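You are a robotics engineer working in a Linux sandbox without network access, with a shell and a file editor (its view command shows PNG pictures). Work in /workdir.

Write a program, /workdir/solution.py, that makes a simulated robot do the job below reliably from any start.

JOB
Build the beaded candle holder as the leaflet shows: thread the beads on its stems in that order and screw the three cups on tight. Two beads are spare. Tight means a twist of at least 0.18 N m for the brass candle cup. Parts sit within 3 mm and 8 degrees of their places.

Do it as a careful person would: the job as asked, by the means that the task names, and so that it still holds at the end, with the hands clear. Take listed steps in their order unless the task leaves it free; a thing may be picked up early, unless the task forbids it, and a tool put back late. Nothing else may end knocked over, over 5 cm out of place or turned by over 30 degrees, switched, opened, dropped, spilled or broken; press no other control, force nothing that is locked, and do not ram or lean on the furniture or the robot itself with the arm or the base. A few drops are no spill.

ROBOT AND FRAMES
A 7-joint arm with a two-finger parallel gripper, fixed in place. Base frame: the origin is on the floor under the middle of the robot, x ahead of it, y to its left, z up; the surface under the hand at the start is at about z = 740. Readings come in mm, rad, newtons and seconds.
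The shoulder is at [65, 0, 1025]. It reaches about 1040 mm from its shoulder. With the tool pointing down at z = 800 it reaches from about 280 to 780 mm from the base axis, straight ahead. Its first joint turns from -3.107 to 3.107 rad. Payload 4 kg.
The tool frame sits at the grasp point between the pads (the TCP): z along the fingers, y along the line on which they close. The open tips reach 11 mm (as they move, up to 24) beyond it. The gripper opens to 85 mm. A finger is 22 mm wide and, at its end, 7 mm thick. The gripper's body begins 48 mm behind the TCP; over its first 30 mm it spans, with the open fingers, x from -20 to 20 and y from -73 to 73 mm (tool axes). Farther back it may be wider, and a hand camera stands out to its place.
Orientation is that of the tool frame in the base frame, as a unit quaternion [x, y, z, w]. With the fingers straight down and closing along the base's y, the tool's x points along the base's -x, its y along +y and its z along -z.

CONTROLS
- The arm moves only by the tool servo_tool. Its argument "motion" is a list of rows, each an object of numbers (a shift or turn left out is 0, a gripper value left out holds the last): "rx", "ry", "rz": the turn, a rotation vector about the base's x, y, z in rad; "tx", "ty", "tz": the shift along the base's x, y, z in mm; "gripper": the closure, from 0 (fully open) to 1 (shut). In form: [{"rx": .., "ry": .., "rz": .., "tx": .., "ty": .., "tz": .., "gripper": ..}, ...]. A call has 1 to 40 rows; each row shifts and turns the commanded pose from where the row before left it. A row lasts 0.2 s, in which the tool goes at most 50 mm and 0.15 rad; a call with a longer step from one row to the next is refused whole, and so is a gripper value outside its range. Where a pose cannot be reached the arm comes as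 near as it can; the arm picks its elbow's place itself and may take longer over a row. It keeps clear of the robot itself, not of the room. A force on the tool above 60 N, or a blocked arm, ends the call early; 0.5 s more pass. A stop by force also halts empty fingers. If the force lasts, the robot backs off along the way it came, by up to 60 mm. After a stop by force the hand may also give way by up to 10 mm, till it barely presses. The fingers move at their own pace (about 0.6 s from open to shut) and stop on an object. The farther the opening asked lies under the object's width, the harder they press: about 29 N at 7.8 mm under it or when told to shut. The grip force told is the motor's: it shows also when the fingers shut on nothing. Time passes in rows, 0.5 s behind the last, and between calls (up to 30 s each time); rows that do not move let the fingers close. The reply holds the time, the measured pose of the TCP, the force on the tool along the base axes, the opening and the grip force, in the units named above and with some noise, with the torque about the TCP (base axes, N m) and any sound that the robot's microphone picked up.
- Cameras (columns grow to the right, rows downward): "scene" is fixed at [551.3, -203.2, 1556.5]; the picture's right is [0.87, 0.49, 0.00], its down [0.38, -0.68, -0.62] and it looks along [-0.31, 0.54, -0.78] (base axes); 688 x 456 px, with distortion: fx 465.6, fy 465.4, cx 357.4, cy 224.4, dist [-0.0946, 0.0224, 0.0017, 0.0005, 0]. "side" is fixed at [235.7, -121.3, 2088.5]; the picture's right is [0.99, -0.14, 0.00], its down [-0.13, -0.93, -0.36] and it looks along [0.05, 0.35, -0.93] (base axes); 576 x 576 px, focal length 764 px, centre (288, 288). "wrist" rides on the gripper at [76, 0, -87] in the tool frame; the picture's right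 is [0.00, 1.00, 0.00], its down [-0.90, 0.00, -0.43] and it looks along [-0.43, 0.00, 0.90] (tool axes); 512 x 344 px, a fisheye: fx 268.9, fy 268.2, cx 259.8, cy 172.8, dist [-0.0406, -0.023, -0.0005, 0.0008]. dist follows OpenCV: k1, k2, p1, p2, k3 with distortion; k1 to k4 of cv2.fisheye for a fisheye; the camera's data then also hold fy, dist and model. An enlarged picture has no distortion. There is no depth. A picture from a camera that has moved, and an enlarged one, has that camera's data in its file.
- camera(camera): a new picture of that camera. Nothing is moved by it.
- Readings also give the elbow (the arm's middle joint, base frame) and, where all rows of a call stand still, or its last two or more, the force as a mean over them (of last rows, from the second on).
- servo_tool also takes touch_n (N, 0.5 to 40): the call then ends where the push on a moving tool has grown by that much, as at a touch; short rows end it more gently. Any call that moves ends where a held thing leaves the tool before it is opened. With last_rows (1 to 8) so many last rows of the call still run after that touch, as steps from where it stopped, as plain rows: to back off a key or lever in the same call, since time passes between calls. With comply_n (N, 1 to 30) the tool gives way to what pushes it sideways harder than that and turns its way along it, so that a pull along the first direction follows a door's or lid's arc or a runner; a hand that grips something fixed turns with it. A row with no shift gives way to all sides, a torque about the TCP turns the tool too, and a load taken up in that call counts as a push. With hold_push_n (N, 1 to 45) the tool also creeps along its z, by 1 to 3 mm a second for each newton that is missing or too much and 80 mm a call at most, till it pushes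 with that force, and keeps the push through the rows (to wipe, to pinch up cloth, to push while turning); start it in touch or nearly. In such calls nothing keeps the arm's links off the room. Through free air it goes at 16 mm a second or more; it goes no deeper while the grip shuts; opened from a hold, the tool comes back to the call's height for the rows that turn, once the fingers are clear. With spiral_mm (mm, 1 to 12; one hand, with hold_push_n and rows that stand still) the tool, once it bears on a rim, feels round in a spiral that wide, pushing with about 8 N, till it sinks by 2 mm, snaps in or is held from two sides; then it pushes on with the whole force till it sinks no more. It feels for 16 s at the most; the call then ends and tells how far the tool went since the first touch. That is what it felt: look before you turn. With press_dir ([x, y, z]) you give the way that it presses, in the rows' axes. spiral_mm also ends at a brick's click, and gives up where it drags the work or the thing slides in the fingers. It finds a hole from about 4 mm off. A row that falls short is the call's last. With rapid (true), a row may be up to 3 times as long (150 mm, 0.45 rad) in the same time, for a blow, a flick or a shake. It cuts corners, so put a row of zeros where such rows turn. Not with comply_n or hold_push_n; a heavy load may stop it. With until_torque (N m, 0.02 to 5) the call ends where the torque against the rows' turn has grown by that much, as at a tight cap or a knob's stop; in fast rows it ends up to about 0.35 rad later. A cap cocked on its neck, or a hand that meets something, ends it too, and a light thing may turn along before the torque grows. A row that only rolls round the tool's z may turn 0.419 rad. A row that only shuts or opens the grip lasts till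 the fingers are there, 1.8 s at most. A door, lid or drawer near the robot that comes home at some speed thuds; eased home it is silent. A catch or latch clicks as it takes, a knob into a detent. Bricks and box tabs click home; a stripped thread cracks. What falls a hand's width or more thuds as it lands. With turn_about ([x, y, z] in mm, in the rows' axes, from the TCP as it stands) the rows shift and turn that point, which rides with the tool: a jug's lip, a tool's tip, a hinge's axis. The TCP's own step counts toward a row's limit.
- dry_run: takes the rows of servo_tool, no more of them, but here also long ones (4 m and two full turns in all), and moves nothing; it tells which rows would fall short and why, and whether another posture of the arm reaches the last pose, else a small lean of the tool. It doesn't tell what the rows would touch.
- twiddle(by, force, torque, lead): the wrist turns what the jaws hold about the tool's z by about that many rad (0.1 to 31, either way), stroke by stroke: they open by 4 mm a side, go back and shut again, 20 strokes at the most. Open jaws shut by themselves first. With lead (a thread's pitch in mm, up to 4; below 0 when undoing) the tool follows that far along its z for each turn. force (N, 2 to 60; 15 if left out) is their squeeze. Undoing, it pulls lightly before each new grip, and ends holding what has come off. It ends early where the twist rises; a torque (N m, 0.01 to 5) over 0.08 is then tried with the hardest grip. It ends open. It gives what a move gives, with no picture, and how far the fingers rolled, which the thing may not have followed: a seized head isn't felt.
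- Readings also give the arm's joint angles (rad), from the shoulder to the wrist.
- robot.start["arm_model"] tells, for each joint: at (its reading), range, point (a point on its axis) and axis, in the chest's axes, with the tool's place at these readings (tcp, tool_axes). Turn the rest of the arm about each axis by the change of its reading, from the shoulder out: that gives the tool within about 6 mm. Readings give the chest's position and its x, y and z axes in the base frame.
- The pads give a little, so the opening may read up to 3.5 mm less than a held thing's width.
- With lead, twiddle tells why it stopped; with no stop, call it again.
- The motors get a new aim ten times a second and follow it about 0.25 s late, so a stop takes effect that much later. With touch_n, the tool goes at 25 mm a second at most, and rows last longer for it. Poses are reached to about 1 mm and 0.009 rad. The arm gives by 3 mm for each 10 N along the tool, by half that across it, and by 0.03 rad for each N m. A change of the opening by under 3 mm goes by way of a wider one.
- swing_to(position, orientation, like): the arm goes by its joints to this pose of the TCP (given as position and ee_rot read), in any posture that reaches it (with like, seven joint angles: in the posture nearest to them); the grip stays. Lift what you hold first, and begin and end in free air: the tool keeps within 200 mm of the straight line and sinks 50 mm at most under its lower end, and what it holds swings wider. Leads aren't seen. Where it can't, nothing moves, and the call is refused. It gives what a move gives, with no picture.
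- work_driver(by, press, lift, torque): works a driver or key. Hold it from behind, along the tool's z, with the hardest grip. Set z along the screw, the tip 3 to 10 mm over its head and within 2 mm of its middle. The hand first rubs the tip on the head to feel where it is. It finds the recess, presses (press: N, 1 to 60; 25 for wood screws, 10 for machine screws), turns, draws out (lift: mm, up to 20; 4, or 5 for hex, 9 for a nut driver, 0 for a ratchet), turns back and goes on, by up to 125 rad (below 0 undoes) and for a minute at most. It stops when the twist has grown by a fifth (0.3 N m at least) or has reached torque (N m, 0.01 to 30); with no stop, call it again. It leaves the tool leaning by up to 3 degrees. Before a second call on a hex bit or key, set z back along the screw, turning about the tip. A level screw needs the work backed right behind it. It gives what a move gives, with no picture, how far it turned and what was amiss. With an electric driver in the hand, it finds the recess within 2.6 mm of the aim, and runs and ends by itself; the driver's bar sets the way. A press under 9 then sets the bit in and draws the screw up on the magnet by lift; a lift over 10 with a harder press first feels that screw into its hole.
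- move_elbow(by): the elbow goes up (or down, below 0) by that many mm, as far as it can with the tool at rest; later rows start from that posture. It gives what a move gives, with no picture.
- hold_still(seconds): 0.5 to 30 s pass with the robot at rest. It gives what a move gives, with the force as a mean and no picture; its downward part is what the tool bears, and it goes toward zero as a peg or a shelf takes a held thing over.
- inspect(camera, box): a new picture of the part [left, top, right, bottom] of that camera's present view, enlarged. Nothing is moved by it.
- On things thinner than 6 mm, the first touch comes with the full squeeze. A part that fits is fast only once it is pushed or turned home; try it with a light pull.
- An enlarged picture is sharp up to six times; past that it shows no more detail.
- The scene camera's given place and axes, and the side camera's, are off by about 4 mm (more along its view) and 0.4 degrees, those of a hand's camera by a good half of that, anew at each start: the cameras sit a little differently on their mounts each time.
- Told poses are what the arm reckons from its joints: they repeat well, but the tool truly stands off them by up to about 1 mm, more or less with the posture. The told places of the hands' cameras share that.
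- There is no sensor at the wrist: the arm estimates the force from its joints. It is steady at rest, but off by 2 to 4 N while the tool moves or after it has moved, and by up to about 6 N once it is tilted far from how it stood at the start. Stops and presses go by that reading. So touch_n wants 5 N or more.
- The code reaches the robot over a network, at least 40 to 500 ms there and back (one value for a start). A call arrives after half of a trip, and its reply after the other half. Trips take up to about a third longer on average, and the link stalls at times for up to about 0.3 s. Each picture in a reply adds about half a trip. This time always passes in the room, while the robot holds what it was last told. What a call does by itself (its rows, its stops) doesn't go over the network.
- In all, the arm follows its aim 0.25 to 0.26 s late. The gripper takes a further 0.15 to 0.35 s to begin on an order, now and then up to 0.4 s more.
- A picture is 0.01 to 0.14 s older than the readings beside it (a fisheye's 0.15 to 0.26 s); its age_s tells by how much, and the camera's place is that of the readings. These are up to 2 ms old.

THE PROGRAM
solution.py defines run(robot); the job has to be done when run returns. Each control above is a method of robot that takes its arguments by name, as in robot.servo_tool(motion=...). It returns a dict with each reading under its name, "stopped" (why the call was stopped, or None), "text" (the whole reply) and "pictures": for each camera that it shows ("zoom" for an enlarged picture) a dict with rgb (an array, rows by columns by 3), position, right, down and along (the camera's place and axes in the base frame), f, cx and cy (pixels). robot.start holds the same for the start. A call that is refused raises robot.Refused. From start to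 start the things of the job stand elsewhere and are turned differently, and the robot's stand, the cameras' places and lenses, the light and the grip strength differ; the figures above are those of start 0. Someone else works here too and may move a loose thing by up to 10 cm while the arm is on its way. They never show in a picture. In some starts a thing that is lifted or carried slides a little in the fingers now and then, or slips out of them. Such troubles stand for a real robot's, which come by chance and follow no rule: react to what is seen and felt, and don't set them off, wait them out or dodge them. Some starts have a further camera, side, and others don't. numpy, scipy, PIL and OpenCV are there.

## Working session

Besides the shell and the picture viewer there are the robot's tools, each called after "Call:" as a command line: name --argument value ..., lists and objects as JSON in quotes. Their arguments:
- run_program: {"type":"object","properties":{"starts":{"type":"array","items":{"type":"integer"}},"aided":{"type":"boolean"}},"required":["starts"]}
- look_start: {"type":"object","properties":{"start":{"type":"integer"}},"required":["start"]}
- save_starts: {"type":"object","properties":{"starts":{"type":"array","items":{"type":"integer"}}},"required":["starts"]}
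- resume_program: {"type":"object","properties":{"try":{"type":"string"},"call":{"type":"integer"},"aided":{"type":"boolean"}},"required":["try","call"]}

Start 0 reads:
time: 0.0
position: [33.9, 458.4, 1042.6]
ee_rot: [0.0, 1.0, 0.001, 0.0]
wrist_force: [0.0, 0.0, 0.0]
moment: [0.0, 0.0, 0.0]
opening: 85.0
grasp_force: 0.0
joint angles: [1.607, 0.368, -0.024, 1.412, 0.009, 1.36, 1.508]
elbow: [59.9, 152.0, 1416.8]
chest position: [-0.2, 0.0, 1024.8]
chest axes: [[1.0, -0.0002, 0.0], [0.0002, 1.0, 0.0], [0.0, 0.0, 1.0]]
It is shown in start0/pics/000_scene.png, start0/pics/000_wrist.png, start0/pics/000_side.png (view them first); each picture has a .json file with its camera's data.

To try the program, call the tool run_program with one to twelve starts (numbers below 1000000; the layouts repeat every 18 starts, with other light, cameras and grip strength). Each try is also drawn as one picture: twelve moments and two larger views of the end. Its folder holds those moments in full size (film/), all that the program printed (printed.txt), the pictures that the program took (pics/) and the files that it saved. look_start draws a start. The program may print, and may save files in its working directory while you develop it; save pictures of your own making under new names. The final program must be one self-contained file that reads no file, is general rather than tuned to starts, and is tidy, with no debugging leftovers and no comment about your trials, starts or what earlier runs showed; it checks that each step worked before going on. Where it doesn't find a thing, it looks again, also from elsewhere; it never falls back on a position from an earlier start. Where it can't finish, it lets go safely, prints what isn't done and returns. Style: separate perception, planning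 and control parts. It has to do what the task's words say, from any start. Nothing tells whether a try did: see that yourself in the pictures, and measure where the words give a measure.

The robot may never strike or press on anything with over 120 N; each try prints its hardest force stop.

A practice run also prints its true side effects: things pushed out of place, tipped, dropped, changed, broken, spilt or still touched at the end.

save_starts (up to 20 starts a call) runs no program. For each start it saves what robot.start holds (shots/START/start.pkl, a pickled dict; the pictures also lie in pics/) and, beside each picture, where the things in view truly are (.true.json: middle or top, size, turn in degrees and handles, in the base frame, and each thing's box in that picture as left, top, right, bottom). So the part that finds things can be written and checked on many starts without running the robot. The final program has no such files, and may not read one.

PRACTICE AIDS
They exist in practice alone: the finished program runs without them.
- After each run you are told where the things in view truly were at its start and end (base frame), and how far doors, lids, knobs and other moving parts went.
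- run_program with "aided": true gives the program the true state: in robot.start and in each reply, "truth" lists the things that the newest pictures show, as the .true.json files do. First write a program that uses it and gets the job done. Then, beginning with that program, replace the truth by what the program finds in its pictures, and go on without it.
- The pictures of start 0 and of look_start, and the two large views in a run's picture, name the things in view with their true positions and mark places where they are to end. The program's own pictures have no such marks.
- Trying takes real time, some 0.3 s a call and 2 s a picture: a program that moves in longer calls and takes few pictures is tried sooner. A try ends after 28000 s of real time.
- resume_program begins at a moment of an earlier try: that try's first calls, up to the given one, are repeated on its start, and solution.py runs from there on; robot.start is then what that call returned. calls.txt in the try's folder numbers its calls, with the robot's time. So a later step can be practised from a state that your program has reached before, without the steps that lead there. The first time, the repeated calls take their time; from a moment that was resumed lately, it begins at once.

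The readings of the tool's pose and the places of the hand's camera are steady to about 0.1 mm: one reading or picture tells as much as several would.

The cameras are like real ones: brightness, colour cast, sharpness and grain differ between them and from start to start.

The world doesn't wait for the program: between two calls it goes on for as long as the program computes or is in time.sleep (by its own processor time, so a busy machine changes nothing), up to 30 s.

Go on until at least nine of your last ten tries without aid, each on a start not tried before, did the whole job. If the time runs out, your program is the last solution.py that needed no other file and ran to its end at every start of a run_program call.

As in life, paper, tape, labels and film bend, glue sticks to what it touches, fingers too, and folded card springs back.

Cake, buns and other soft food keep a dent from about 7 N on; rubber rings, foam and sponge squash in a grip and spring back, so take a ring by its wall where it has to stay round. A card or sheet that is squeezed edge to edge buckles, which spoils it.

```bash
cd /workdir; ls -laR . | head -60; cat start0/pics/*.json; nproc; free -g; python3 -c "import cv2, scipy, numpy; print(cv2.__version__, scipy.__version__, numpy.__version__)"
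```

```text
.:
total 16
drwxr-xr-x  4 agent agent 4096 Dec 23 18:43 .
drwxr-xr-x 22 root  root  4096 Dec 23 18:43 ..
drwxr-xr-x  2 agent agent 4096 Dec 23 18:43 pics
drwxr-xr-x  3 agent agent 4096 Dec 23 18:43 start0

./pics:
total 8
drwxr-xr-x 2 agent agent 4096 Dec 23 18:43 .
drwxr-xr-x 4 agent agent 4096 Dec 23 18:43 ..

./start0:
total 12
drwxr-xr-x 3 agent agent 4096 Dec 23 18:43 .
drwxr-xr-x 4 agent agent 4096 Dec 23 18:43 ..
drwxr-xr-x 2 agent agent 4096 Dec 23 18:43 pics

./start0/pics:
total 1288
drwxr-xr-x 2 agent agent   4096 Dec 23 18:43 .
drwxr-xr-x 3 agent agent   4096 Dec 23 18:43 ..
-rw-r--r-- 1 agent agent    273 Jan  1  1970 000_scene.json
-rw-r--r-- 1 agent agent 431259 Jan  1  1970 000_scene.png
-rw-r--r-- 1 agent agent    195 Jan  1  1970 000_side.json
-rw-r--r-- 1 agent agent 566206 Jan  1  1970 000_side.png
-rw-r--r-- 1 agent agent    271 Jan  1  1970 000_wrist.json
-rw-r--r-- 1 agent agent 290879 Jan  1  1970 000_wrist.png
{"position": [551.3, -203.2, 1556.5], "right": [0.8711, 0.4912, 0.0], "down": [0.3841, -0.6811, -0.6234], "along": [-0.3062, 0.543, -0.7819], "f": 465.6, "cx": 357.4, "cy": 224.4, "fy": 465.4, "dist": [-0.0946, 0.0224, 0.0017, 0.0005, 0], "model": "radial", "age_s": 0.101}{"position": [235.7, -121.3, 2088.5], "right": [0.9907, -0.136, 0.0], "down": [-0.127, -0.9257, -0.3564], "along": [0.0485, 0.3531, -0.9343], "f": 764.5, "cx": 288.0, "cy": 288.0, "age_s": 0.111}{"position": [-41.2, 459.0, 1129.0], "right": [0.0013, 1.0, 0.0001], "down": [0.9016, -0.0013, 0.4326], "along": [0.4326, -0.0005, -0.9016], "f": 268.9, "cx": 259.8, "cy": 172.8, "fy": 268.2, "dist": [-0.0406, -0.023, -0.0005, 0.0008], "model": "fisheye", "age_s": 0.197}2
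               total        used        free      shared  buff/cache   available
Mem:               3           0           3           0           0           3
Swap:              0           0           0
4.12.0 1.16.1 2.3.5
```

View /workdir/start0/pics/000_scene.png

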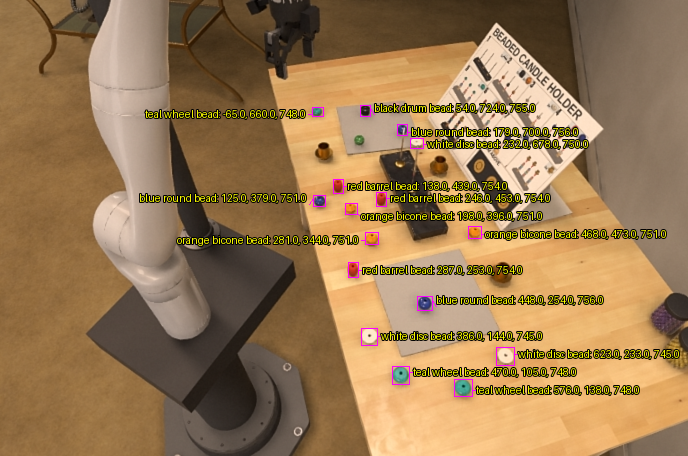

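View /workdir/start0/pics/000_wrist.png

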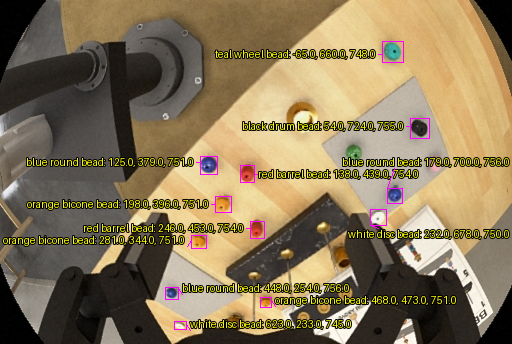

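View /workdir/start0/pics/000_side.png

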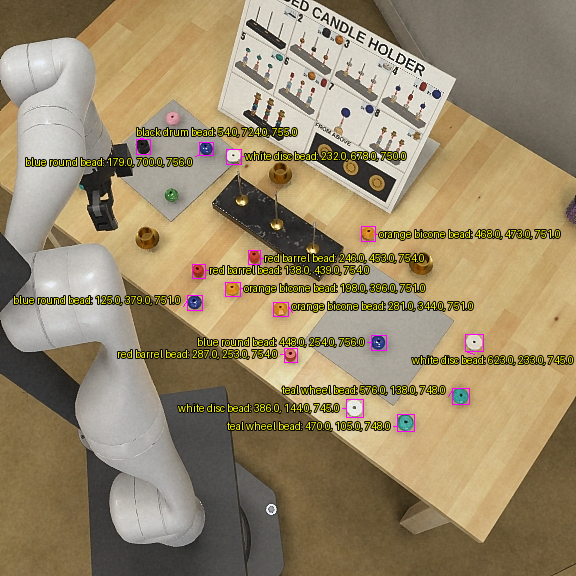

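Call:
save_starts --starts '[0,1,2,3,4,5,6,7,8,9,10,11,12,13,14,15,16,17]'

```text
shots/0: start.pkl, pics/000_scene.true.json, pics/000_wrist.true.json, pics/000_side.true.json
shots/1: start.pkl, pics/000_scene.true.json, pics/000_wrist.true.json, pics/000_side.true.json
shots/2: start.pkl, pics/000_scene.true.json, pics/000_wrist.true.json, pics/000_side.true.json
shots/3: start.pkl, pics/000_scene.true.json, pics/000_wrist.true.json, pics/000_side.true.json
shots/4: start.pkl, pics/000_scene.true.json, pics/000_wrist.true.json, pics/000_side.true.json
shots/5: start.pkl, pics/000_scene.true.json, pics/000_wrist.true.json, pics/000_side.true.json
shots/6: start.pkl, pics/000_scene.true.json, pics/000_wrist.true.json, pics/000_side.true.json
shots/7: start.pkl, pics/000_scene.true.json, pics/000_wrist.true.json, pics/000_side.true.json
shots/8: start.pkl, pics/000_scene.true.json, pics/000_wrist.true.json, pics/000_side.true.json
shots/9: start.pkl, pics/000_scene.true.json, pics/000_wrist.true.json, pics/000_side.true.json
shots/10: start.pkl, pics/000_scene.true.json, pics/000_wrist.true.json, pics/000_side.true.json
shots/11: start.pkl, pics/000_scene.true.json, pics/000_wrist.true.json, pics/000_side.true.json
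shots/12: start.pkl, pics/000_scene.true.json, pics/000_wrist.true.json, pics/000_side.true.json
shots/13: start.pkl, pics/000_scene.true.json, pics/000_wrist.true.json, pics/000_side.true.json
shots/14: start.pkl, pics/000_scene.true.json, pics/000_wrist.true.json, pics/000_side.true.json
shots/15: start.pkl, pics/000_scene.true.json, pics/000_wrist.true.json, pics/000_side.true.json
shots/16: start.pkl, pics/000_scene.true.json, pics/000_wrist.true.json, pics/000_side.true.json
shots/17: start.pkl, pics/000_scene.true.json, pics/000_wrist.true.json, pics/000_side.true.json
```

```bash
cd /workdir; ls -R shots/0; cat shots/0/pics/000_scene.true.json; echo; python3 -c "
import pickle
s=pickle.load(open('shots/0/start.pkl','rb'))
for k,v in s.items():
    if k=='pictures':
        for c,p in v.items(): print(c,{a:(b if a!='rgb' else b.shape) for a,b in p.items()})
    else: print(k,v)
"
```

```text
shots/0:
pics
start.pkl

shots/0/pics:
000_scene.json
000_scene.png
000_scene.true.json
000_side.json
000_side.png
000_side.true.json
000_wrist.json
000_wrist.png
000_wrist.true.json
{"time_s": 0.0, "things": [{"name": "orange bicone bead", "centre": [281.0, 344.0, 751.0], "size": [27.0, 27.0, 23.0], "yaw": 22.0, "tilt": 0, "foot_top_z": [740.0, 763.0], "box": [365, 232, 378, 244]}, {"name": "white disc bead", "centre": [232.0, 678.0, 750.0], "size": [30.0, 30.0, 10.0], "yaw": 116.0, "tilt": 0, "foot_top_z": [745.0, 755.0], "box": [410, 138, 423, 148]}, {"name": "blue round bead", "centre": [125.0, 379.0, 751.0], "size": [27.0, 27.0, 23.0], "yaw": 150.0, "tilt": 0, "foot_top_z": [740.0, 763.0], "box": [313, 195, 325, 206]}, {"name": "teal wheel bead", "centre": [-65.0, 660.0, 748.0], "size": [30.0, 30.0, 16.0], "yaw": -27.0, "tilt": 0, "foot_top_z": [740.0, 756.0], "box": [312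, 107, 323, 116]}, {"name": "red barrel bead", "centre": [287.0, 253.0, 754.0], "size": [23.0, 23.0, 28.0], "yaw": -98.0, "tilt": 0, "foot_top_z": [740.0, 768.0], "box": [348, 262, 358, 277]}, {"name": "black drum bead", "centre": [54.0, 724.0, 755.0], "size": [26.0, 26.0, 20.0], "yaw": 71.0, "tilt": 0, "foot_top_z": [745.0, 765.0], "box": [360, 105, 370, 116]}, {"name": "white disc bead", "centre": [623.0, 233.0, 745.0], "size": [30.0, 30.0, 10.0], "yaw": 174.0, "tilt": 0, "foot_top_z": [740.0, 750.0], "box": [496, 347, 514, 365]}, {"name": "red barrel bead", "centre": [138.0, 439.0, 754.0], "size": [23.0, 23.0, 28.0], "yaw": 135.0, "tilt": 0, "foot_top_z": [740.0, 768.0], "box": [333, 179, 343, 193]}, {"name": "teal wheel bead", "centre": [576.0, 138.0, 748.0], "size": [30.0, 30.0, 16.0], "yaw": 131.0, "tilt": 0, "foot_top_z": [740.0, 756.0], "box": [454, 379, 472, 396]}, {"name": "orange bicone bead", "centre": [198.0, 396.0, 751.0], "size": [27.0, 27.0, 23.0], "yaw": 176.0, "tilt": 0, "foot_top_z": [740.0, 763.0], "box": [345, 203, 357, 214]}, {"name": "blue round bead", "centre": [179.0, 700.0, 756.0], "size": [27.0, 27.0, 23.0], "yaw": -155.0, "tilt": 0, "foot_top_z": [745.0, 768.0], "box": [397, 124, 407, 135]}, {"name": "orange bicone bead", "centre": [468.0, 473.0, 751.0], "size": [27.0, 27.0, 23.0], "yaw": -136.0, "tilt": 0, "foot_top_z": [740.0, 763.0], "box": [468, 226, 481, 238]}, {"name": "white disc bead", "centre": [386.0, 144.0, 745.0], "size": [30.0, 30.0, 10.0], "yaw": -176.0, "tilt": 0, "foot_top_z": [740.0, 750.0], "box": [361, 328, 377, 345]}, {"name": "blue round bead", "centre": [448.0, 254.0, 756.0], "size": [27.0, 27.0, 23.0], "yaw": -29.0, "tilt": 0, "foot_top_z": [745.0, 768.0], "box": [417, 296, 432, 310]}, {"name": "teal wheel bead", "centre":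 [470.0, 105.0, 748.0], "size": [30.0, 30.0, 16.0], "yaw": -137.0, "tilt": 0, "foot_top_z": [740.0, 756.0], "box": [392, 366, 409, 384]}, {"name": "red barrel bead", "centre": [246.0, 453.0, 754.0], "size": [23.0, 23.0, 28.0], "yaw": -145.0, "tilt": 0, "foot_top_z": [740.0, 768.0], "box": [376, 192, 386, 206]}]}
stopped None
text time: 0.0
position: [33.9, 458.4, 1042.6]
ee_rot: [0.0, 1.0, 0.001, 0.0]
wrist_force: [0.0, 0.0, 0.0]
moment: [0.0, 0.0, 0.0]
opening: 85.0
grasp_force: 0.0
joint angles: [1.607, 0.368, -0.024, 1.412, 0.009, 1.36, 1.508]
elbow: [59.9, 152.0, 1416.8]
chest position: [-0.2, 0.0, 1024.8]
chest axes: [[1.0, -0.0002, 0.0], [0.0002, 1.0, 0.0], [0.0, 0.0, 1.0]]
time 0.0
position [33.9, 458.4, 1042.6]
ee_rot [0.0, 1.0, 0.001, 0.0]
wrist_force [0.0, 0.0, 0.0]
moment [0.0, 0.0, 0.0]
opening 85.0
grasp_force 0.0
joint angles [1.607, 0.368, -0.024, 1.412, 0.009, 1.36, 1.508]
elbow [59.9, 152.0, 1416.8]
chest position [-0.2, 0.0, 1024.8]
chest axes [[1.0, -0.0002, 0.0], [0.0002, 1.0, 0.0], [0.0, 0.0, 1.0]]
scene {'position': array([ 551.3, -203.2, 1556.5]), 'right': array([0.8711, 0.4912, 0.    ]), 'down': array([ 0.3841, -0.6811, -0.6234]), 'along': array([-0.3062,  0.543 , -0.7819]), 'f': 465.6, 'cx': 357.4, 'cy': 224.4, 'fy': 465.4, 'dist': array([-0.0946,  0.0224,  0.0017,  0.0005,  0.    ]), 'model': 'radial', 'age_s': 0.101, 'rgb': (456, 688, 3)}
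wrist {'position': array([ -41.2,  459. , 1129. ]), 'right': array([1.3e-03, 1.0e+00, 1.0e-04]), 'down': array([ 0.9016, -0.0013,  0.4326]), 'along': array([ 4.326e-01, -5.000e-04, -9.016e-01]), 'f': 268.9, 'cx': 259.8, 'cy': 172.8, 'fy': 268.2, 'dist': array([-0.0406, -0.023 , -0.0005,  0.0008]), 'model': 'fisheye', 'age_s': 0.197, 'rgb': (344, 512, 3)}
side {'position': array([ 235.7, -121.3, 2088.5]), 'right': array([ 0.9907, -0.136 ,  0.    ]), 'down': array([-0.127 , -0.9257, -0.3564]), 'along': array([ 0.0485,  0.3531, -0.9343]), 'f': 764.5, 'cx': 288.0, 'cy': 288.0, 'age_s': 0.111, 'rgb': (576, 576, 3)}
arm_model {'at': [1.60797, 0.36861, -0.02461, 1.41197, 0.00942, 1.35996, 1.50831], 'range': [[-3.05433, 3.05433], [-2.19911, 2.19911], [-3.05433, 3.05433], [0.03491, 2.53073], [-3.05433, 3.05433], [-2.04204, 2.04204], [-3.05433, 3.05433]], 'point': [[60.0, 0.0, -128.4], [65.4, 0.2, 0.0], [68.9, 76.2, 196.3], [59.7, 151.5, 392.6], [40.7, 354.6, 349.2], [34.1, 458.0, 327.2], [34.0, 458.2, 159.7]], 'axis': [[0.0, 0.0, 1.0], [-0.9993, -0.0372, 0.0], [0.0134, -0.36, -0.9328], [-0.9981, -0.0602, 0.0089], [0.0607, -0.9762, 0.2082], [-0.9981, -0.0621, -0.0003], [-0.0002, -0.0011, 1.0]], 'slides': [False, False, False, False, False, False, False], 'tcp': [34.0, 458.4, 17.7], 'tool_axes': [[-1.0, 0.0002, -0.0002], [0.0002, 1.0, 0.0011], [0.0002, 0.0011, -1.0]]}
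```

```bash
cd /workdir; mkdir -p v; python3 -c "
import pickle, cv2, numpy as np, json
ims=[];ims2=[];ims3=[]
for i in range(18):
    s=pickle.load(open(f'shots/{i}/start.pkl','rb'))
    p=s['pictures']
    print(i,s['position'],s['ee_rot'],s['joint angles'],s['chest position'],s['chest axes'][0],{c:(q['rgb'].shape,np.round(q['position']).tolist(),q['f']) for c,q in p.items()})
    ims.append(p['scene']['rgb']);ims3.append(p['wrist']['rgb'])
    if 'side' in p: ims2.append(p['side']['rgb'])
def m(ims,n,name,sz):
    ims=[cv2.resize(i,sz) for i in ims]
    while len(ims)%n: ims.append(ims[0]*0)
    cv2.imwrite(name,np.vstack([np.hstack(ims[i:i+n]) for i in range(0,len(ims),n)])[...,::-1])
m(ims[:9],3,'v/a.png',(688,456));m(ims[9:],3,'v/b.png',(688,456));m(ims2[:9],3,'v/c.png',(576,576));m(ims3,4,'v/d.png',(512,344))
"
```

```text
0 [33.9, 458.4, 1042.6] [0.0, 1.0, 0.001, 0.0] [1.607, 0.368, -0.024, 1.412, 0.009, 1.36, 1.508] [-0.2, 0.0, 1024.8] [1.0, -0.0002, 0.0] {'scene': ((456, 688, 3), [551.0, -203.0, 1556.0], 465.6), 'wrist': ((344, 512, 3), [-41.0, 459.0, 1129.0], 268.9), 'side': ((576, 576, 3), [236.0, -121.0, 2088.0], 764.5)}
1 [82.9, 451.7, 1068.5] [0.0, 1.0, 0.001, 0.001] [1.471, 0.344, -0.07, 1.367, 0.026, 1.431, 1.6] [0.1, 0.0, 1025.1] [1.0, -0.0002, 0.0] {'scene': ((456, 688, 3), [603.0, -294.0, 1495.0], 456.7), 'wrist': ((344, 512, 3), [7.0, 452.0, 1155.0], 268.9), 'side': ((576, 576, 3), [195.0, 130.0, 1822.0], 632.8)}
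2 [454.2, 72.2, 1035.2] [0.0, 1.0, 0.0, 0.0] [-0.583, 0.443, -1.121, 1.595, 0.405, 1.361, 2.553] [0.2, -0.1, 1024.7] [1.0, 0.0, 0.0] {'scene': ((456, 688, 3), [170.0, 897.0, 1501.0], 449.4), 'wrist': ((344, 512, 3), [379.0, 72.0, 1122.0], 268.9), 'side': ((576, 576, 3), [64.0, 236.0, 1789.0], 562.4)}
3 [278.9, 365.2, 1013.0] [0.0, 1.0, -0.001, -0.001] [1.0, 0.314, -0.037, 1.59, 0.012, 1.241, 2.103] [-0.0, -0.1, 1024.7] [1.0, 0.0, 0.0] {'scene': ((456, 688, 3), [364.0, -206.0, 1652.0], 501.3), 'wrist': ((344, 512, 3), [204.0, 365.0, 1100.0], 268.9), 'side': ((576, 576, 3), [295.0, 377.0, 1815.0], 512.7)}
4 [458.9, 33.1, 1065.4] [0.001, 1.0, 0.0, 0.0] [-0.766, 0.731, -1.648, 1.518, 0.733, 1.66, 2.314] [0.0, 0.0, 1024.8] [1.0, -0.0002, 0.0] {'scene': ((456, 688, 3), [728.0, -53.0, 1661.0], 484.0), 'wrist': ((344, 512, 3), [384.0, 34.0, 1152.0], 268.9), 'side': ((576, 576, 3), [29.0, 141.0, 2135.0], 745.3)}
5 [119.8, 443.6, 1016.7] [-0.001, 1.0, 0.001, 0.001] [1.429, 0.356, -0.007, 1.515, 0.005, 1.269, 1.703] [0.2, 0.1, 1024.9] [1.0, -0.0002, 0.0] {'scene': ((456, 688, 3), [472.0, -319.0, 1571.0], 515.2), 'wrist': ((344, 512, 3), [44.0, 443.0, 1103.0], 268.9), 'side': ((576, 576, 3), [-100.0, 277.0, 2150.0], 706.5)}
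6 [541.7, 42.6, 985.4] [0.0, 1.0, 0.0, 0.0] [-0.447, 0.635, -0.935, 1.431, 0.515, 1.332, 2.627] [-0.0, -0.1, 1024.8] [1.0, 0.0, 0.0] {'scene': ((456, 688, 3), [250.0, 869.0, 1588.0], 448.7), 'wrist': ((344, 512, 3), [466.0, 42.0, 1072.0], 268.9), 'side': ((576, 576, 3), [336.0, 537.0, 2199.0], 791.3)}
7 [447.3, 308.6, 987.1] [0.0, 1.0, 0.0, 0.0] [0.555, 0.497, -0.183, 1.401, 0.093, 1.25, 2.395] [0.1, 0.1, 1024.9] [1.0, -0.0002, 0.0] {'scene': ((456, 688, 3), [-389.0, 922.0, 1432.0], 478.3), 'wrist': ((344, 512, 3), [372.0, 309.0, 1074.0], 268.9), 'side': ((576, 576, 3), [-29.0, 409.0, 2206.0], 791.3)}
8 [322.4, 283.1, 1040.0] [0.0, 1.0, 0.0, 0.0] [0.819, 0.201, 0.0, 1.651, 0.0, 1.29, 2.321] [-0.0, 0.1, 1024.9] [1.0, -0.0002, 0.0] {'scene': ((456, 688, 3), [-376.0, 369.0, 1616.0], 475.3), 'wrist': ((344, 512, 3), [247.0, 283.0, 1127.0], 268.9), 'side': ((576, 576, 3), [651.0, 373.0, 1822.0], 478.9)}
9 [448.6, 100.0, 1081.5] [0.0, 1.0, 0.0, 0.0] [-0.529, 0.429, -1.18, 1.471, 0.396, 1.503, 2.496] [0.1, 0.0, 1024.9] [1.0, -0.0002, 0.0] {'scene': ((456, 688, 3), [-424.0, 592.0, 1483.0], 447.4), 'wrist': ((344, 512, 3), [372.0, 100.0, 1168.0], 268.9), 'side': ((576, 576, 3), [-30.0, 190.0, 2154.0], 791.3)}
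10 [40.4, 458.5, 1037.5] [0.0, 1.0, 0.0, 0.0] [1.592, 0.37, -0.028, 1.424, 0.01, 1.346, 1.522] [0.1, -0.2, 1024.8] [1.0, -0.0002, 0.0] {'scene': ((456, 688, 3), [468.0, -362.0, 1478.0], 539.4), 'wrist': ((344, 512, 3), [-36.0, 458.0, 1124.0], 268.9), 'side': ((576, 576, 3), [341.0, 107.0, 1833.0], 530.5)}
11 [188.9, 418.9, 988.6] [0.001, 1.0, 0.0, 0.0] [1.272, 0.36, 0.005, 1.606, -0.002, 1.176, 1.873] [0.0, -0.1, 1024.8] [1.0, -0.0002, 0.0] {'scene': ((456, 688, 3), [339.0, -306.0, 1623.0], 456.7), 'wrist': ((344, 512, 3), [114.0, 419.0, 1075.0], 268.9), 'side': ((576, 576, 3), [338.0, 283.0, 2242.0], 683.7)}
12 [483.0, 249.5, 1034.2] [0.0, 1.0, 0.001, 0.001] [0.288, 0.482, -0.401, 1.306, 0.185, 1.389, 2.461] [-0.1, -0.0, 1024.8] [1.0, -0.0002, 0.0] {'scene': ((456, 688, 3), [-481.0, 763.0, 1724.0], 571.9), 'wrist': ((344, 512, 3), [406.0, 249.0, 1121.0], 268.9), 'side': ((576, 576, 3), [567.0, 493.0, 2158.0], 728.8)}
13 [138.6, 349.4, 1090.3] [0.002, 1.0, 0.0, -0.002] [1.342, 0.112, 0.0, 1.595, -0.003, 1.435, 1.796] [0.1, -0.2, 1025.0] [1.0, -0.0002, 0.0] {'scene': ((456, 688, 3), [636.0, -356.0, 2004.0], 571.9), 'wrist': ((344, 512, 3), [63.0, 351.0, 1177.0], 268.9), 'side': ((576, 576, 3), [299.0, 161.0, 1904.0], 546.5)}
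14 [539.6, 267.2, 985.6] [0.001, 1.0, 0.001, 0.001] [0.246, 0.672, -0.513, 1.176, 0.318, 1.368, 2.414] [0.0, -0.0, 1024.7] [1.0, -0.0002, 0.0] {'scene': ((456, 688, 3), [-358.0, 547.0, 1614.0], 459.8), 'wrist': ((344, 512, 3), [464.0, 267.0, 1072.0], 268.9), 'side': ((576, 576, 3), [61.0, 158.0, 1796.0], 622.4)}
15 [121.4, 356.2, 1081.8] [0.001, 1.0, 0.0, 0.0] [1.388, 0.122, -0.01, 1.611, 0.002, 1.407, 1.744] [0.1, 0.1, 1024.8] [1.0, -0.0002, 0.0] {'scene': ((456, 688, 3), [611.0, -334.0, 1547.0], 492.4), 'wrist': ((344, 512, 3), [45.0, 356.0, 1169.0], 268.9), 'side': ((576, 576, 3), [98.0, 61.0, 1837.0], 547.9)}
16 [485.7, 0.5, 1047.8] [0.001, 1.0, 0.001, 0.001] [2.285, -0.82, 1.44, 1.541, 0.819, 1.684, 2.36] [-0.1, -0.1, 1024.9] [1.0, -0.0002, 0.0] {'scene': ((456, 688, 3), [-528.0, 342.0, 1445.0], 571.9), 'wrist': ((344, 512, 3), [410.0, 0.0, 1134.0], 268.9), 'side': ((576, 576, 3), [304.0, 18.0, 1827.0], 626.3)}
17 [307.6, 340.7, 1056.5] [0.001, 1.0, 0.0, -0.001] [0.916, 0.276, -0.03, 1.501, 0.007, 1.368, 2.194] [0.1, -0.0, 1024.8] [1.0, -0.0002, 0.0] {'scene': ((456, 688, 3), [359.0, -426.0, 1469.0], 571.9), 'wrist': ((344, 512, 3), [232.0, 341.0, 1143.0], 268.9), 'side': ((576, 576, 3), [456.0, 101.0, 2213.0], 729.8)}
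```

View /workdir/v/a.png

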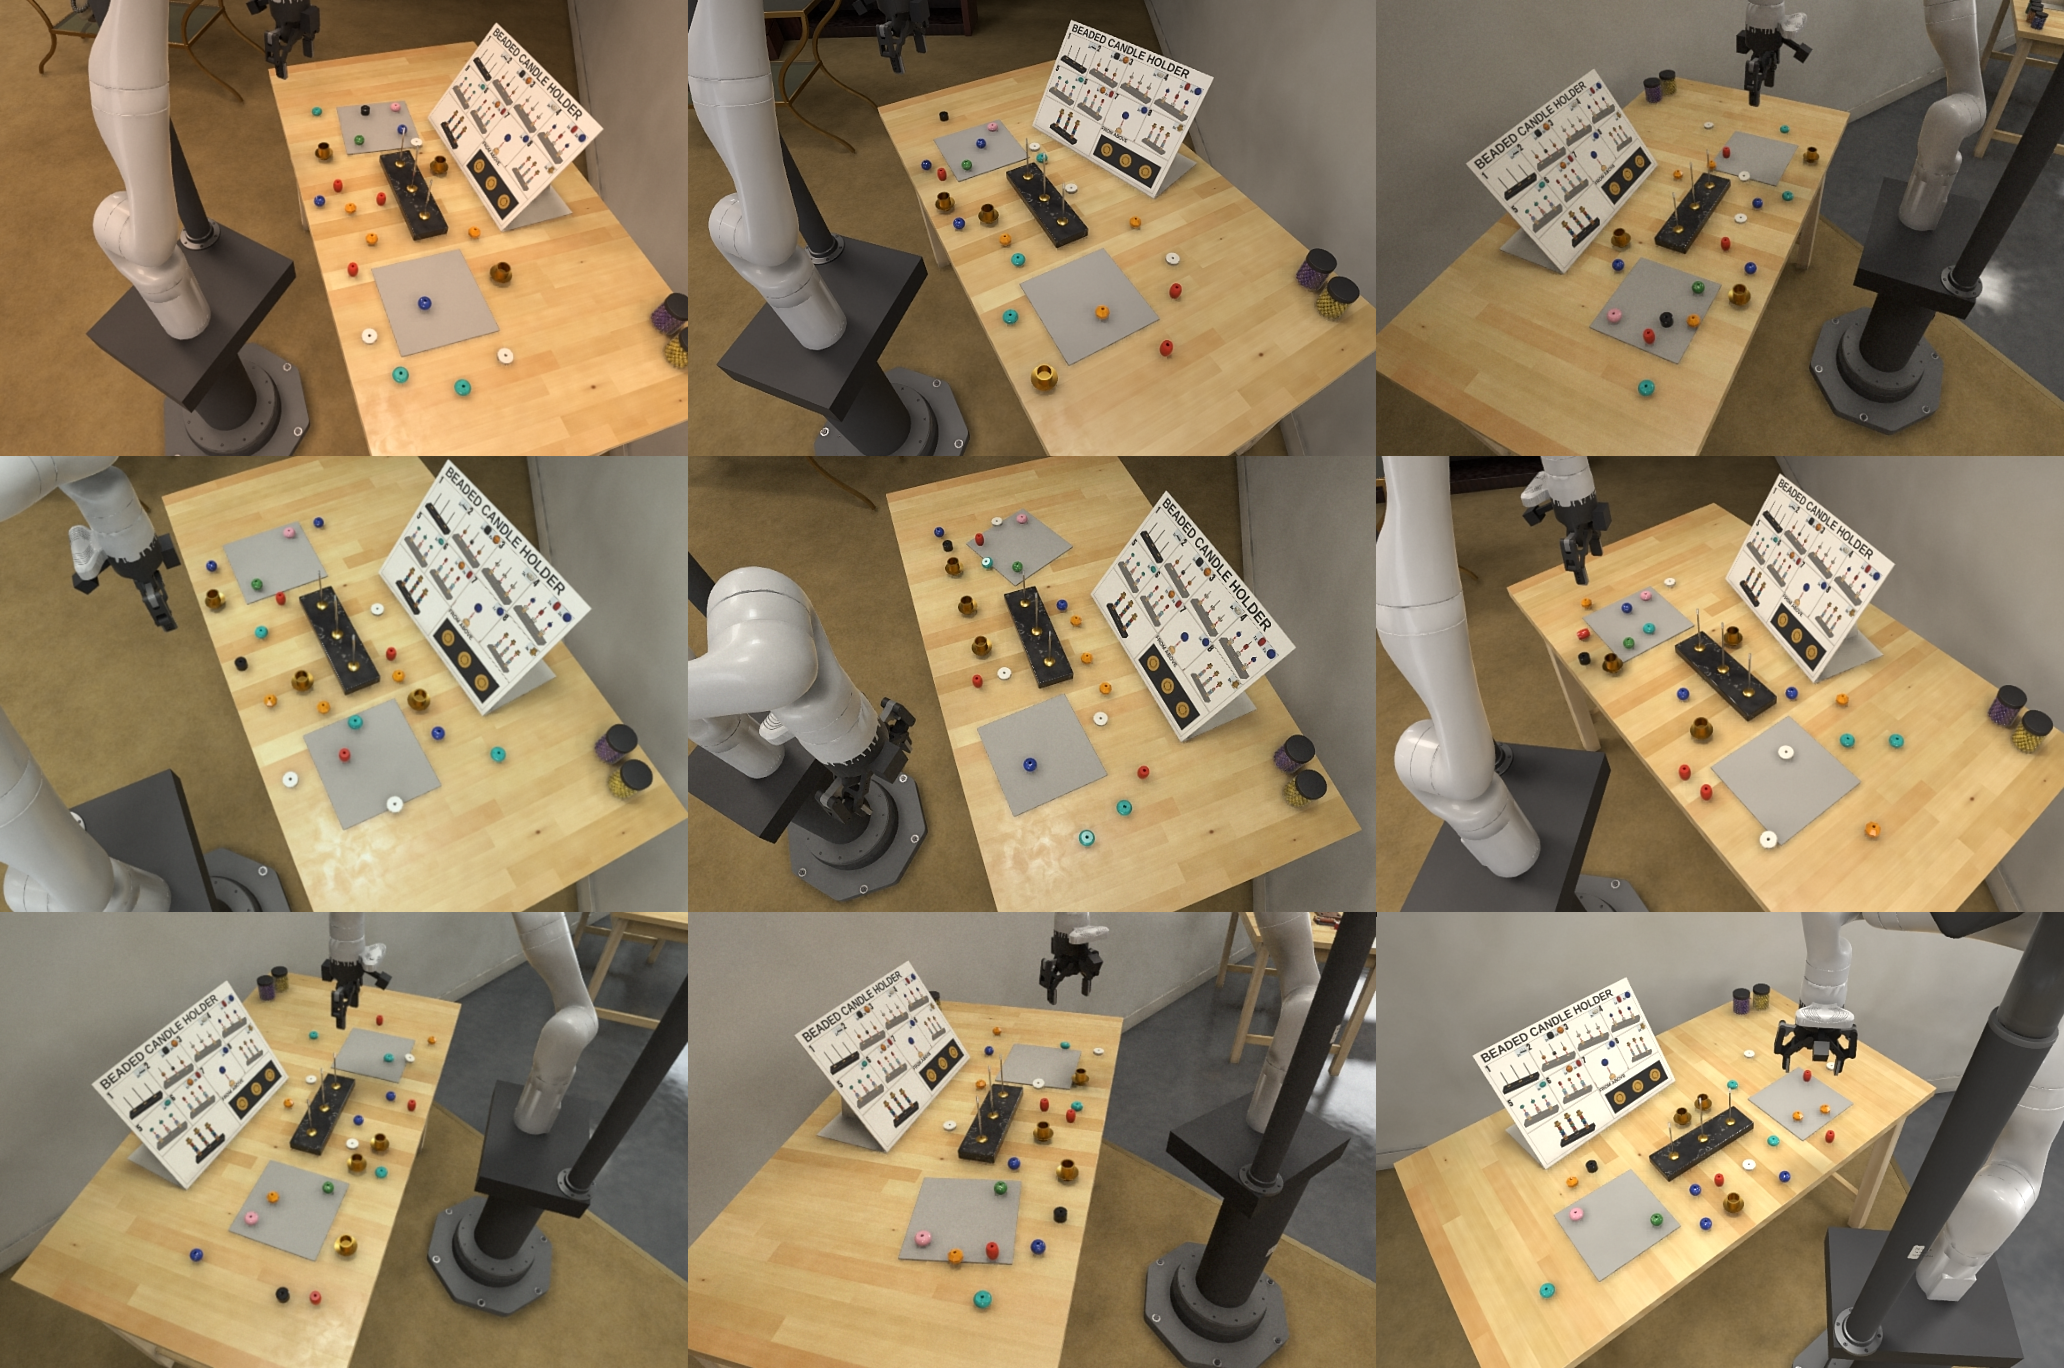

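View /workdir/v/b.png

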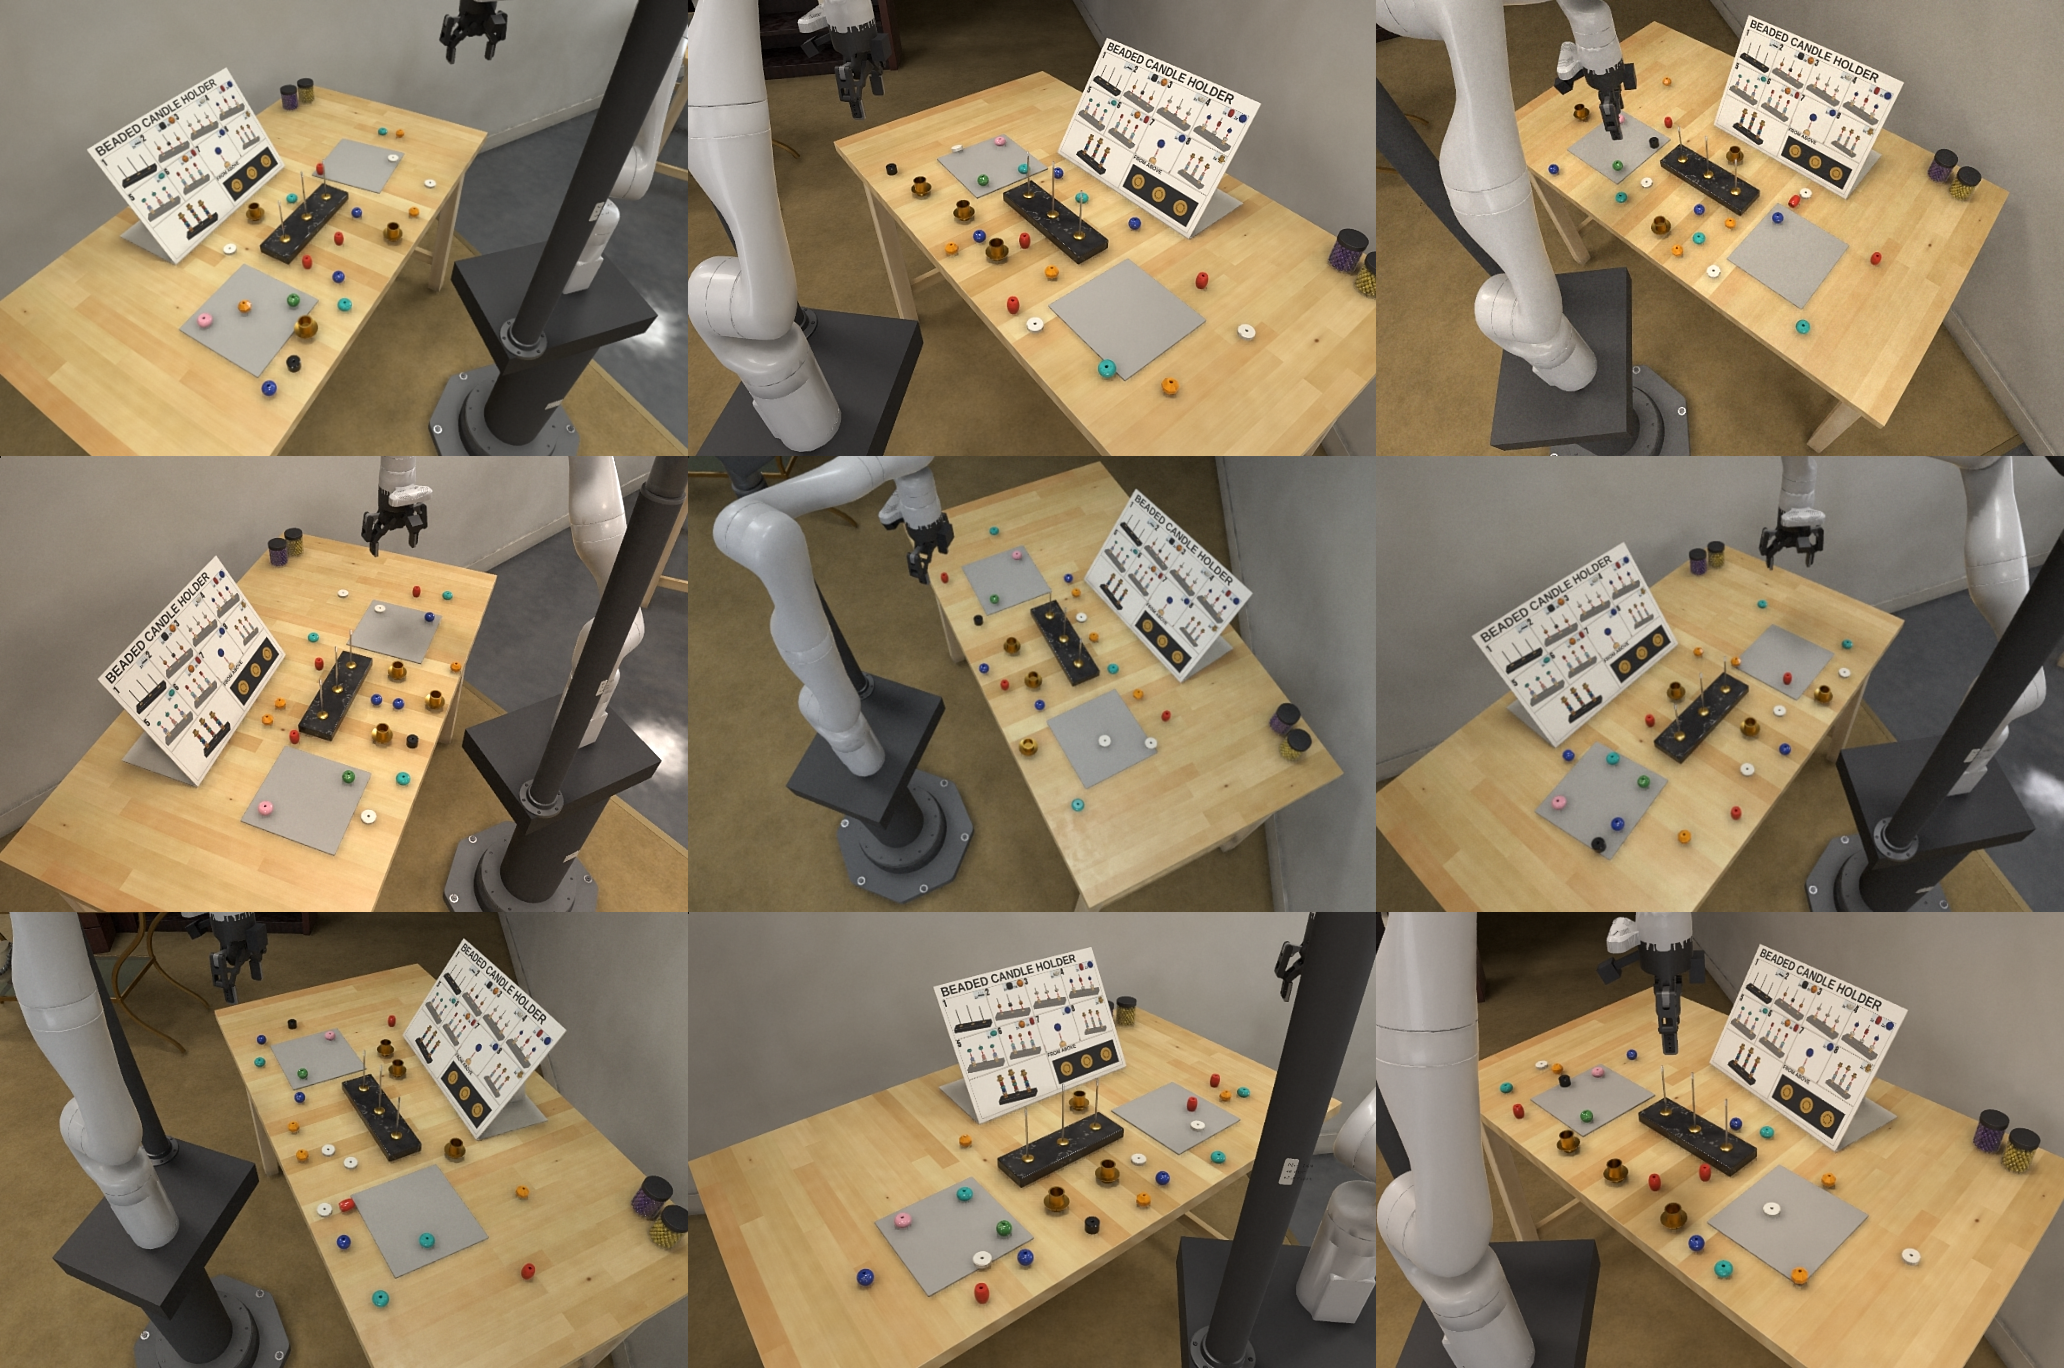

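```bash
cd /workdir; python3 -c "
import json,glob,collections
for i in range(18):
    T={}
    for f in glob.glob(f'shots/{i}/pics/*.true.json'):
        for t in json.load(open(f))['things']:
            T[(t['name'],tuple(t['centre']))]=t
    print(i,len(T),dict(collections.Counter(k[0].split()[0] for k in T)))
    for k,t in T.items():
        if t.get('tilt',0)!=0 or 'bead' not in t['name']: print('    ',{a:b for a,b in t.items() if a!='box'})
"
cat > solution.py <<'E'
import numpy as np, cv2
def run(robot):
    for t in robot.start.get('truth',[]): print(t)
    r=robot.inspect(camera='side',box=[230,0,470,220])
    print(r['text'])
    print({k:v for k,v in r['pictures']['zoom'].items() if k!='rgb'}, r['pictures']['zoom']['rgb'].shape)
    r=robot.inspect(camera='side',box=[235,0,335,100])
    r=robot.inspect(camera='side',box=[300,20,400,120])
    r=robot.inspect(camera='side',box=[360,50,460,150])
    r=robot.inspect(camera='side',box=[225,45,325,145])
    r=robot.inspect(camera='side',box=[310,90,430,210])
    r=robot.inspect(camera='side',box=[210,150,350,290])
    r=robot.inspect(camera='scene',box=[370,120,460,240])
    r=robot.inspect(camera='wrist',box=[220,190,350,320])
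    print({k:v for k,v in r['pictures']['zoom'].items() if k!='rgb'}, r['pictures']['zoom']['rgb'].shape)
    print(r.keys())
    for t in r.get('truth',[]): print(t)
E
```

```text
0 16 {'orange': 3, 'white': 3, 'blue': 3, 'teal': 3, 'red': 3, 'black': 1}
1 16 {'orange': 3, 'white': 3, 'blue': 3, 'teal': 3, 'red': 3, 'black': 1}
2 16 {'orange': 3, 'white': 3, 'blue': 3, 'teal': 3, 'red': 3, 'black': 1}
     {'name': 'white disc bead', 'centre': [510.0, 28.0, 749.0], 'size': [30.0, 30.0, 10.0], 'yaw': -160.0, 'tilt': 20, 'foot_top_z': [738.0, 761.0]}
3 16 {'orange': 3, 'white': 3, 'blue': 3, 'teal': 3, 'red': 3, 'black': 1}
     {'name': 'blue round bead', 'centre': [378.0, 663.0, 751.0], 'size': [27.0, 27.0, 23.0], 'yaw': 83.0, 'tilt': 180, 'foot_top_z': [740.0, 763.0]}
4 16 {'orange': 3, 'white': 3, 'blue': 3, 'teal': 3, 'red': 3, 'black': 1}
     {'name': 'teal wheel bead', 'centre': [227.0, 654.0, 751.0], 'size': [30.0, 30.0, 16.0], 'yaw': -32.0, 'tilt': 22, 'foot_top_z': [737.0, 765.0]}
5 16 {'orange': 3, 'white': 3, 'blue': 3, 'teal': 3, 'red': 3, 'black': 1}
     {'name': 'red barrel bead', 'centre': [23.0, 531.0, 751.0], 'size': [23.0, 23.0, 28.0], 'yaw': 124.0, 'tilt': 95, 'foot_top_z': [734.0, 769.0]}
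     {'name': 'white disc bead', 'centre': [489.0, 69.0, 748.0], 'size': [30.0, 30.0, 10.0], 'yaw': -59.0, 'tilt': 12, 'foot_top_z': [739.0, 756.0]}
6 16 {'orange': 3, 'white': 3, 'blue': 3, 'teal': 3, 'red': 3, 'black': 1}
     {'name': 'white disc bead', 'centre': [416.0, -128.0, 749.0], 'size': [30.0, 30.0, 10.0], 'yaw': -15.0, 'tilt': 18, 'foot_top_z': [738.0, 759.0]}
7 16 {'orange': 3, 'white': 3, 'blue': 3, 'teal': 3, 'red': 3, 'black': 1}
     {'name': 'white disc bead', 'centre': [478.0, 374.0, 750.0], 'size': [30.0, 30.0, 10.0], 'yaw': -133.0, 'tilt': 22, 'foot_top_z': [739.0, 760.0]}
     {'name': 'teal wheel bead', 'centre': [603.0, 202.0, 751.0], 'size': [30.0, 30.0, 16.0], 'yaw': 125.0, 'tilt': 17, 'foot_top_z': [738.0, 763.0]}
8 16 {'orange': 3, 'white': 3, 'blue': 3, 'teal': 3, 'red': 3, 'black': 1}
9 16 {'orange': 3, 'white': 3, 'blue': 3, 'teal': 3, 'red': 3, 'black': 1}
10 16 {'orange': 3, 'white': 3, 'blue': 3, 'teal': 3, 'red': 3, 'black': 1}
     {'name': 'white disc bead', 'centre': [93.0, 763.0, 749.0], 'size': [30.0, 30.0, 10.0], 'yaw': -120.0, 'tilt': 20, 'foot_top_z': [738.0, 761.0]}
     {'name': 'blue round bead', 'centre': [359.0, 682.0, 751.0], 'size': [27.0, 27.0, 23.0], 'yaw': 102.0, 'tilt': 180, 'foot_top_z': [740.0, 763.0]}
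     {'name': 'teal wheel bead', 'centre': [497.0, 153.0, 750.0], 'size': [30.0, 30.0, 16.0], 'yaw': -180.0, 'tilt': 15, 'foot_top_z': [737.0, 764.0]}
11 16 {'orange': 3, 'white': 3, 'blue': 3, 'teal': 3, 'red': 3, 'black': 1}
     {'name': 'red barrel bead', 'centre': [566.0, 342.0, 751.0], 'size': [23.0, 23.0, 28.0], 'yaw': 144.0, 'tilt': 85, 'foot_top_z': [734.0, 768.0]}
12 16 {'orange': 3, 'white': 3, 'blue': 3, 'teal': 3, 'red': 3, 'black': 1}
13 16 {'orange': 3, 'white': 3, 'blue': 3, 'teal': 3, 'red': 3, 'black': 1}
14 16 {'orange': 3, 'white': 3, 'blue': 3, 'teal': 3, 'red': 3, 'black': 1}
     {'name': 'blue round bead', 'centre': [231.0, 817.0, 753.0], 'size': [27.0, 27.0, 23.0], 'yaw': 126.0, 'tilt': 77, 'foot_top_z': [737.0, 769.0]}
15 16 {'orange': 3, 'white': 3, 'blue': 3, 'teal': 3, 'red': 3, 'black': 1}
     {'name': 'red barrel bead', 'centre': [390.0, 179.0, 751.0], 'size': [23.0, 23.0, 28.0], 'yaw': 142.0, 'tilt': 95, 'foot_top_z': [734.0, 768.0]}
16 16 {'orange': 3, 'white': 3, 'blue': 3, 'teal': 3, 'red': 3, 'black': 1}
17 16 {'orange': 3, 'white': 3, 'blue': 3, 'teal': 3, 'red': 3, 'black': 1}
```

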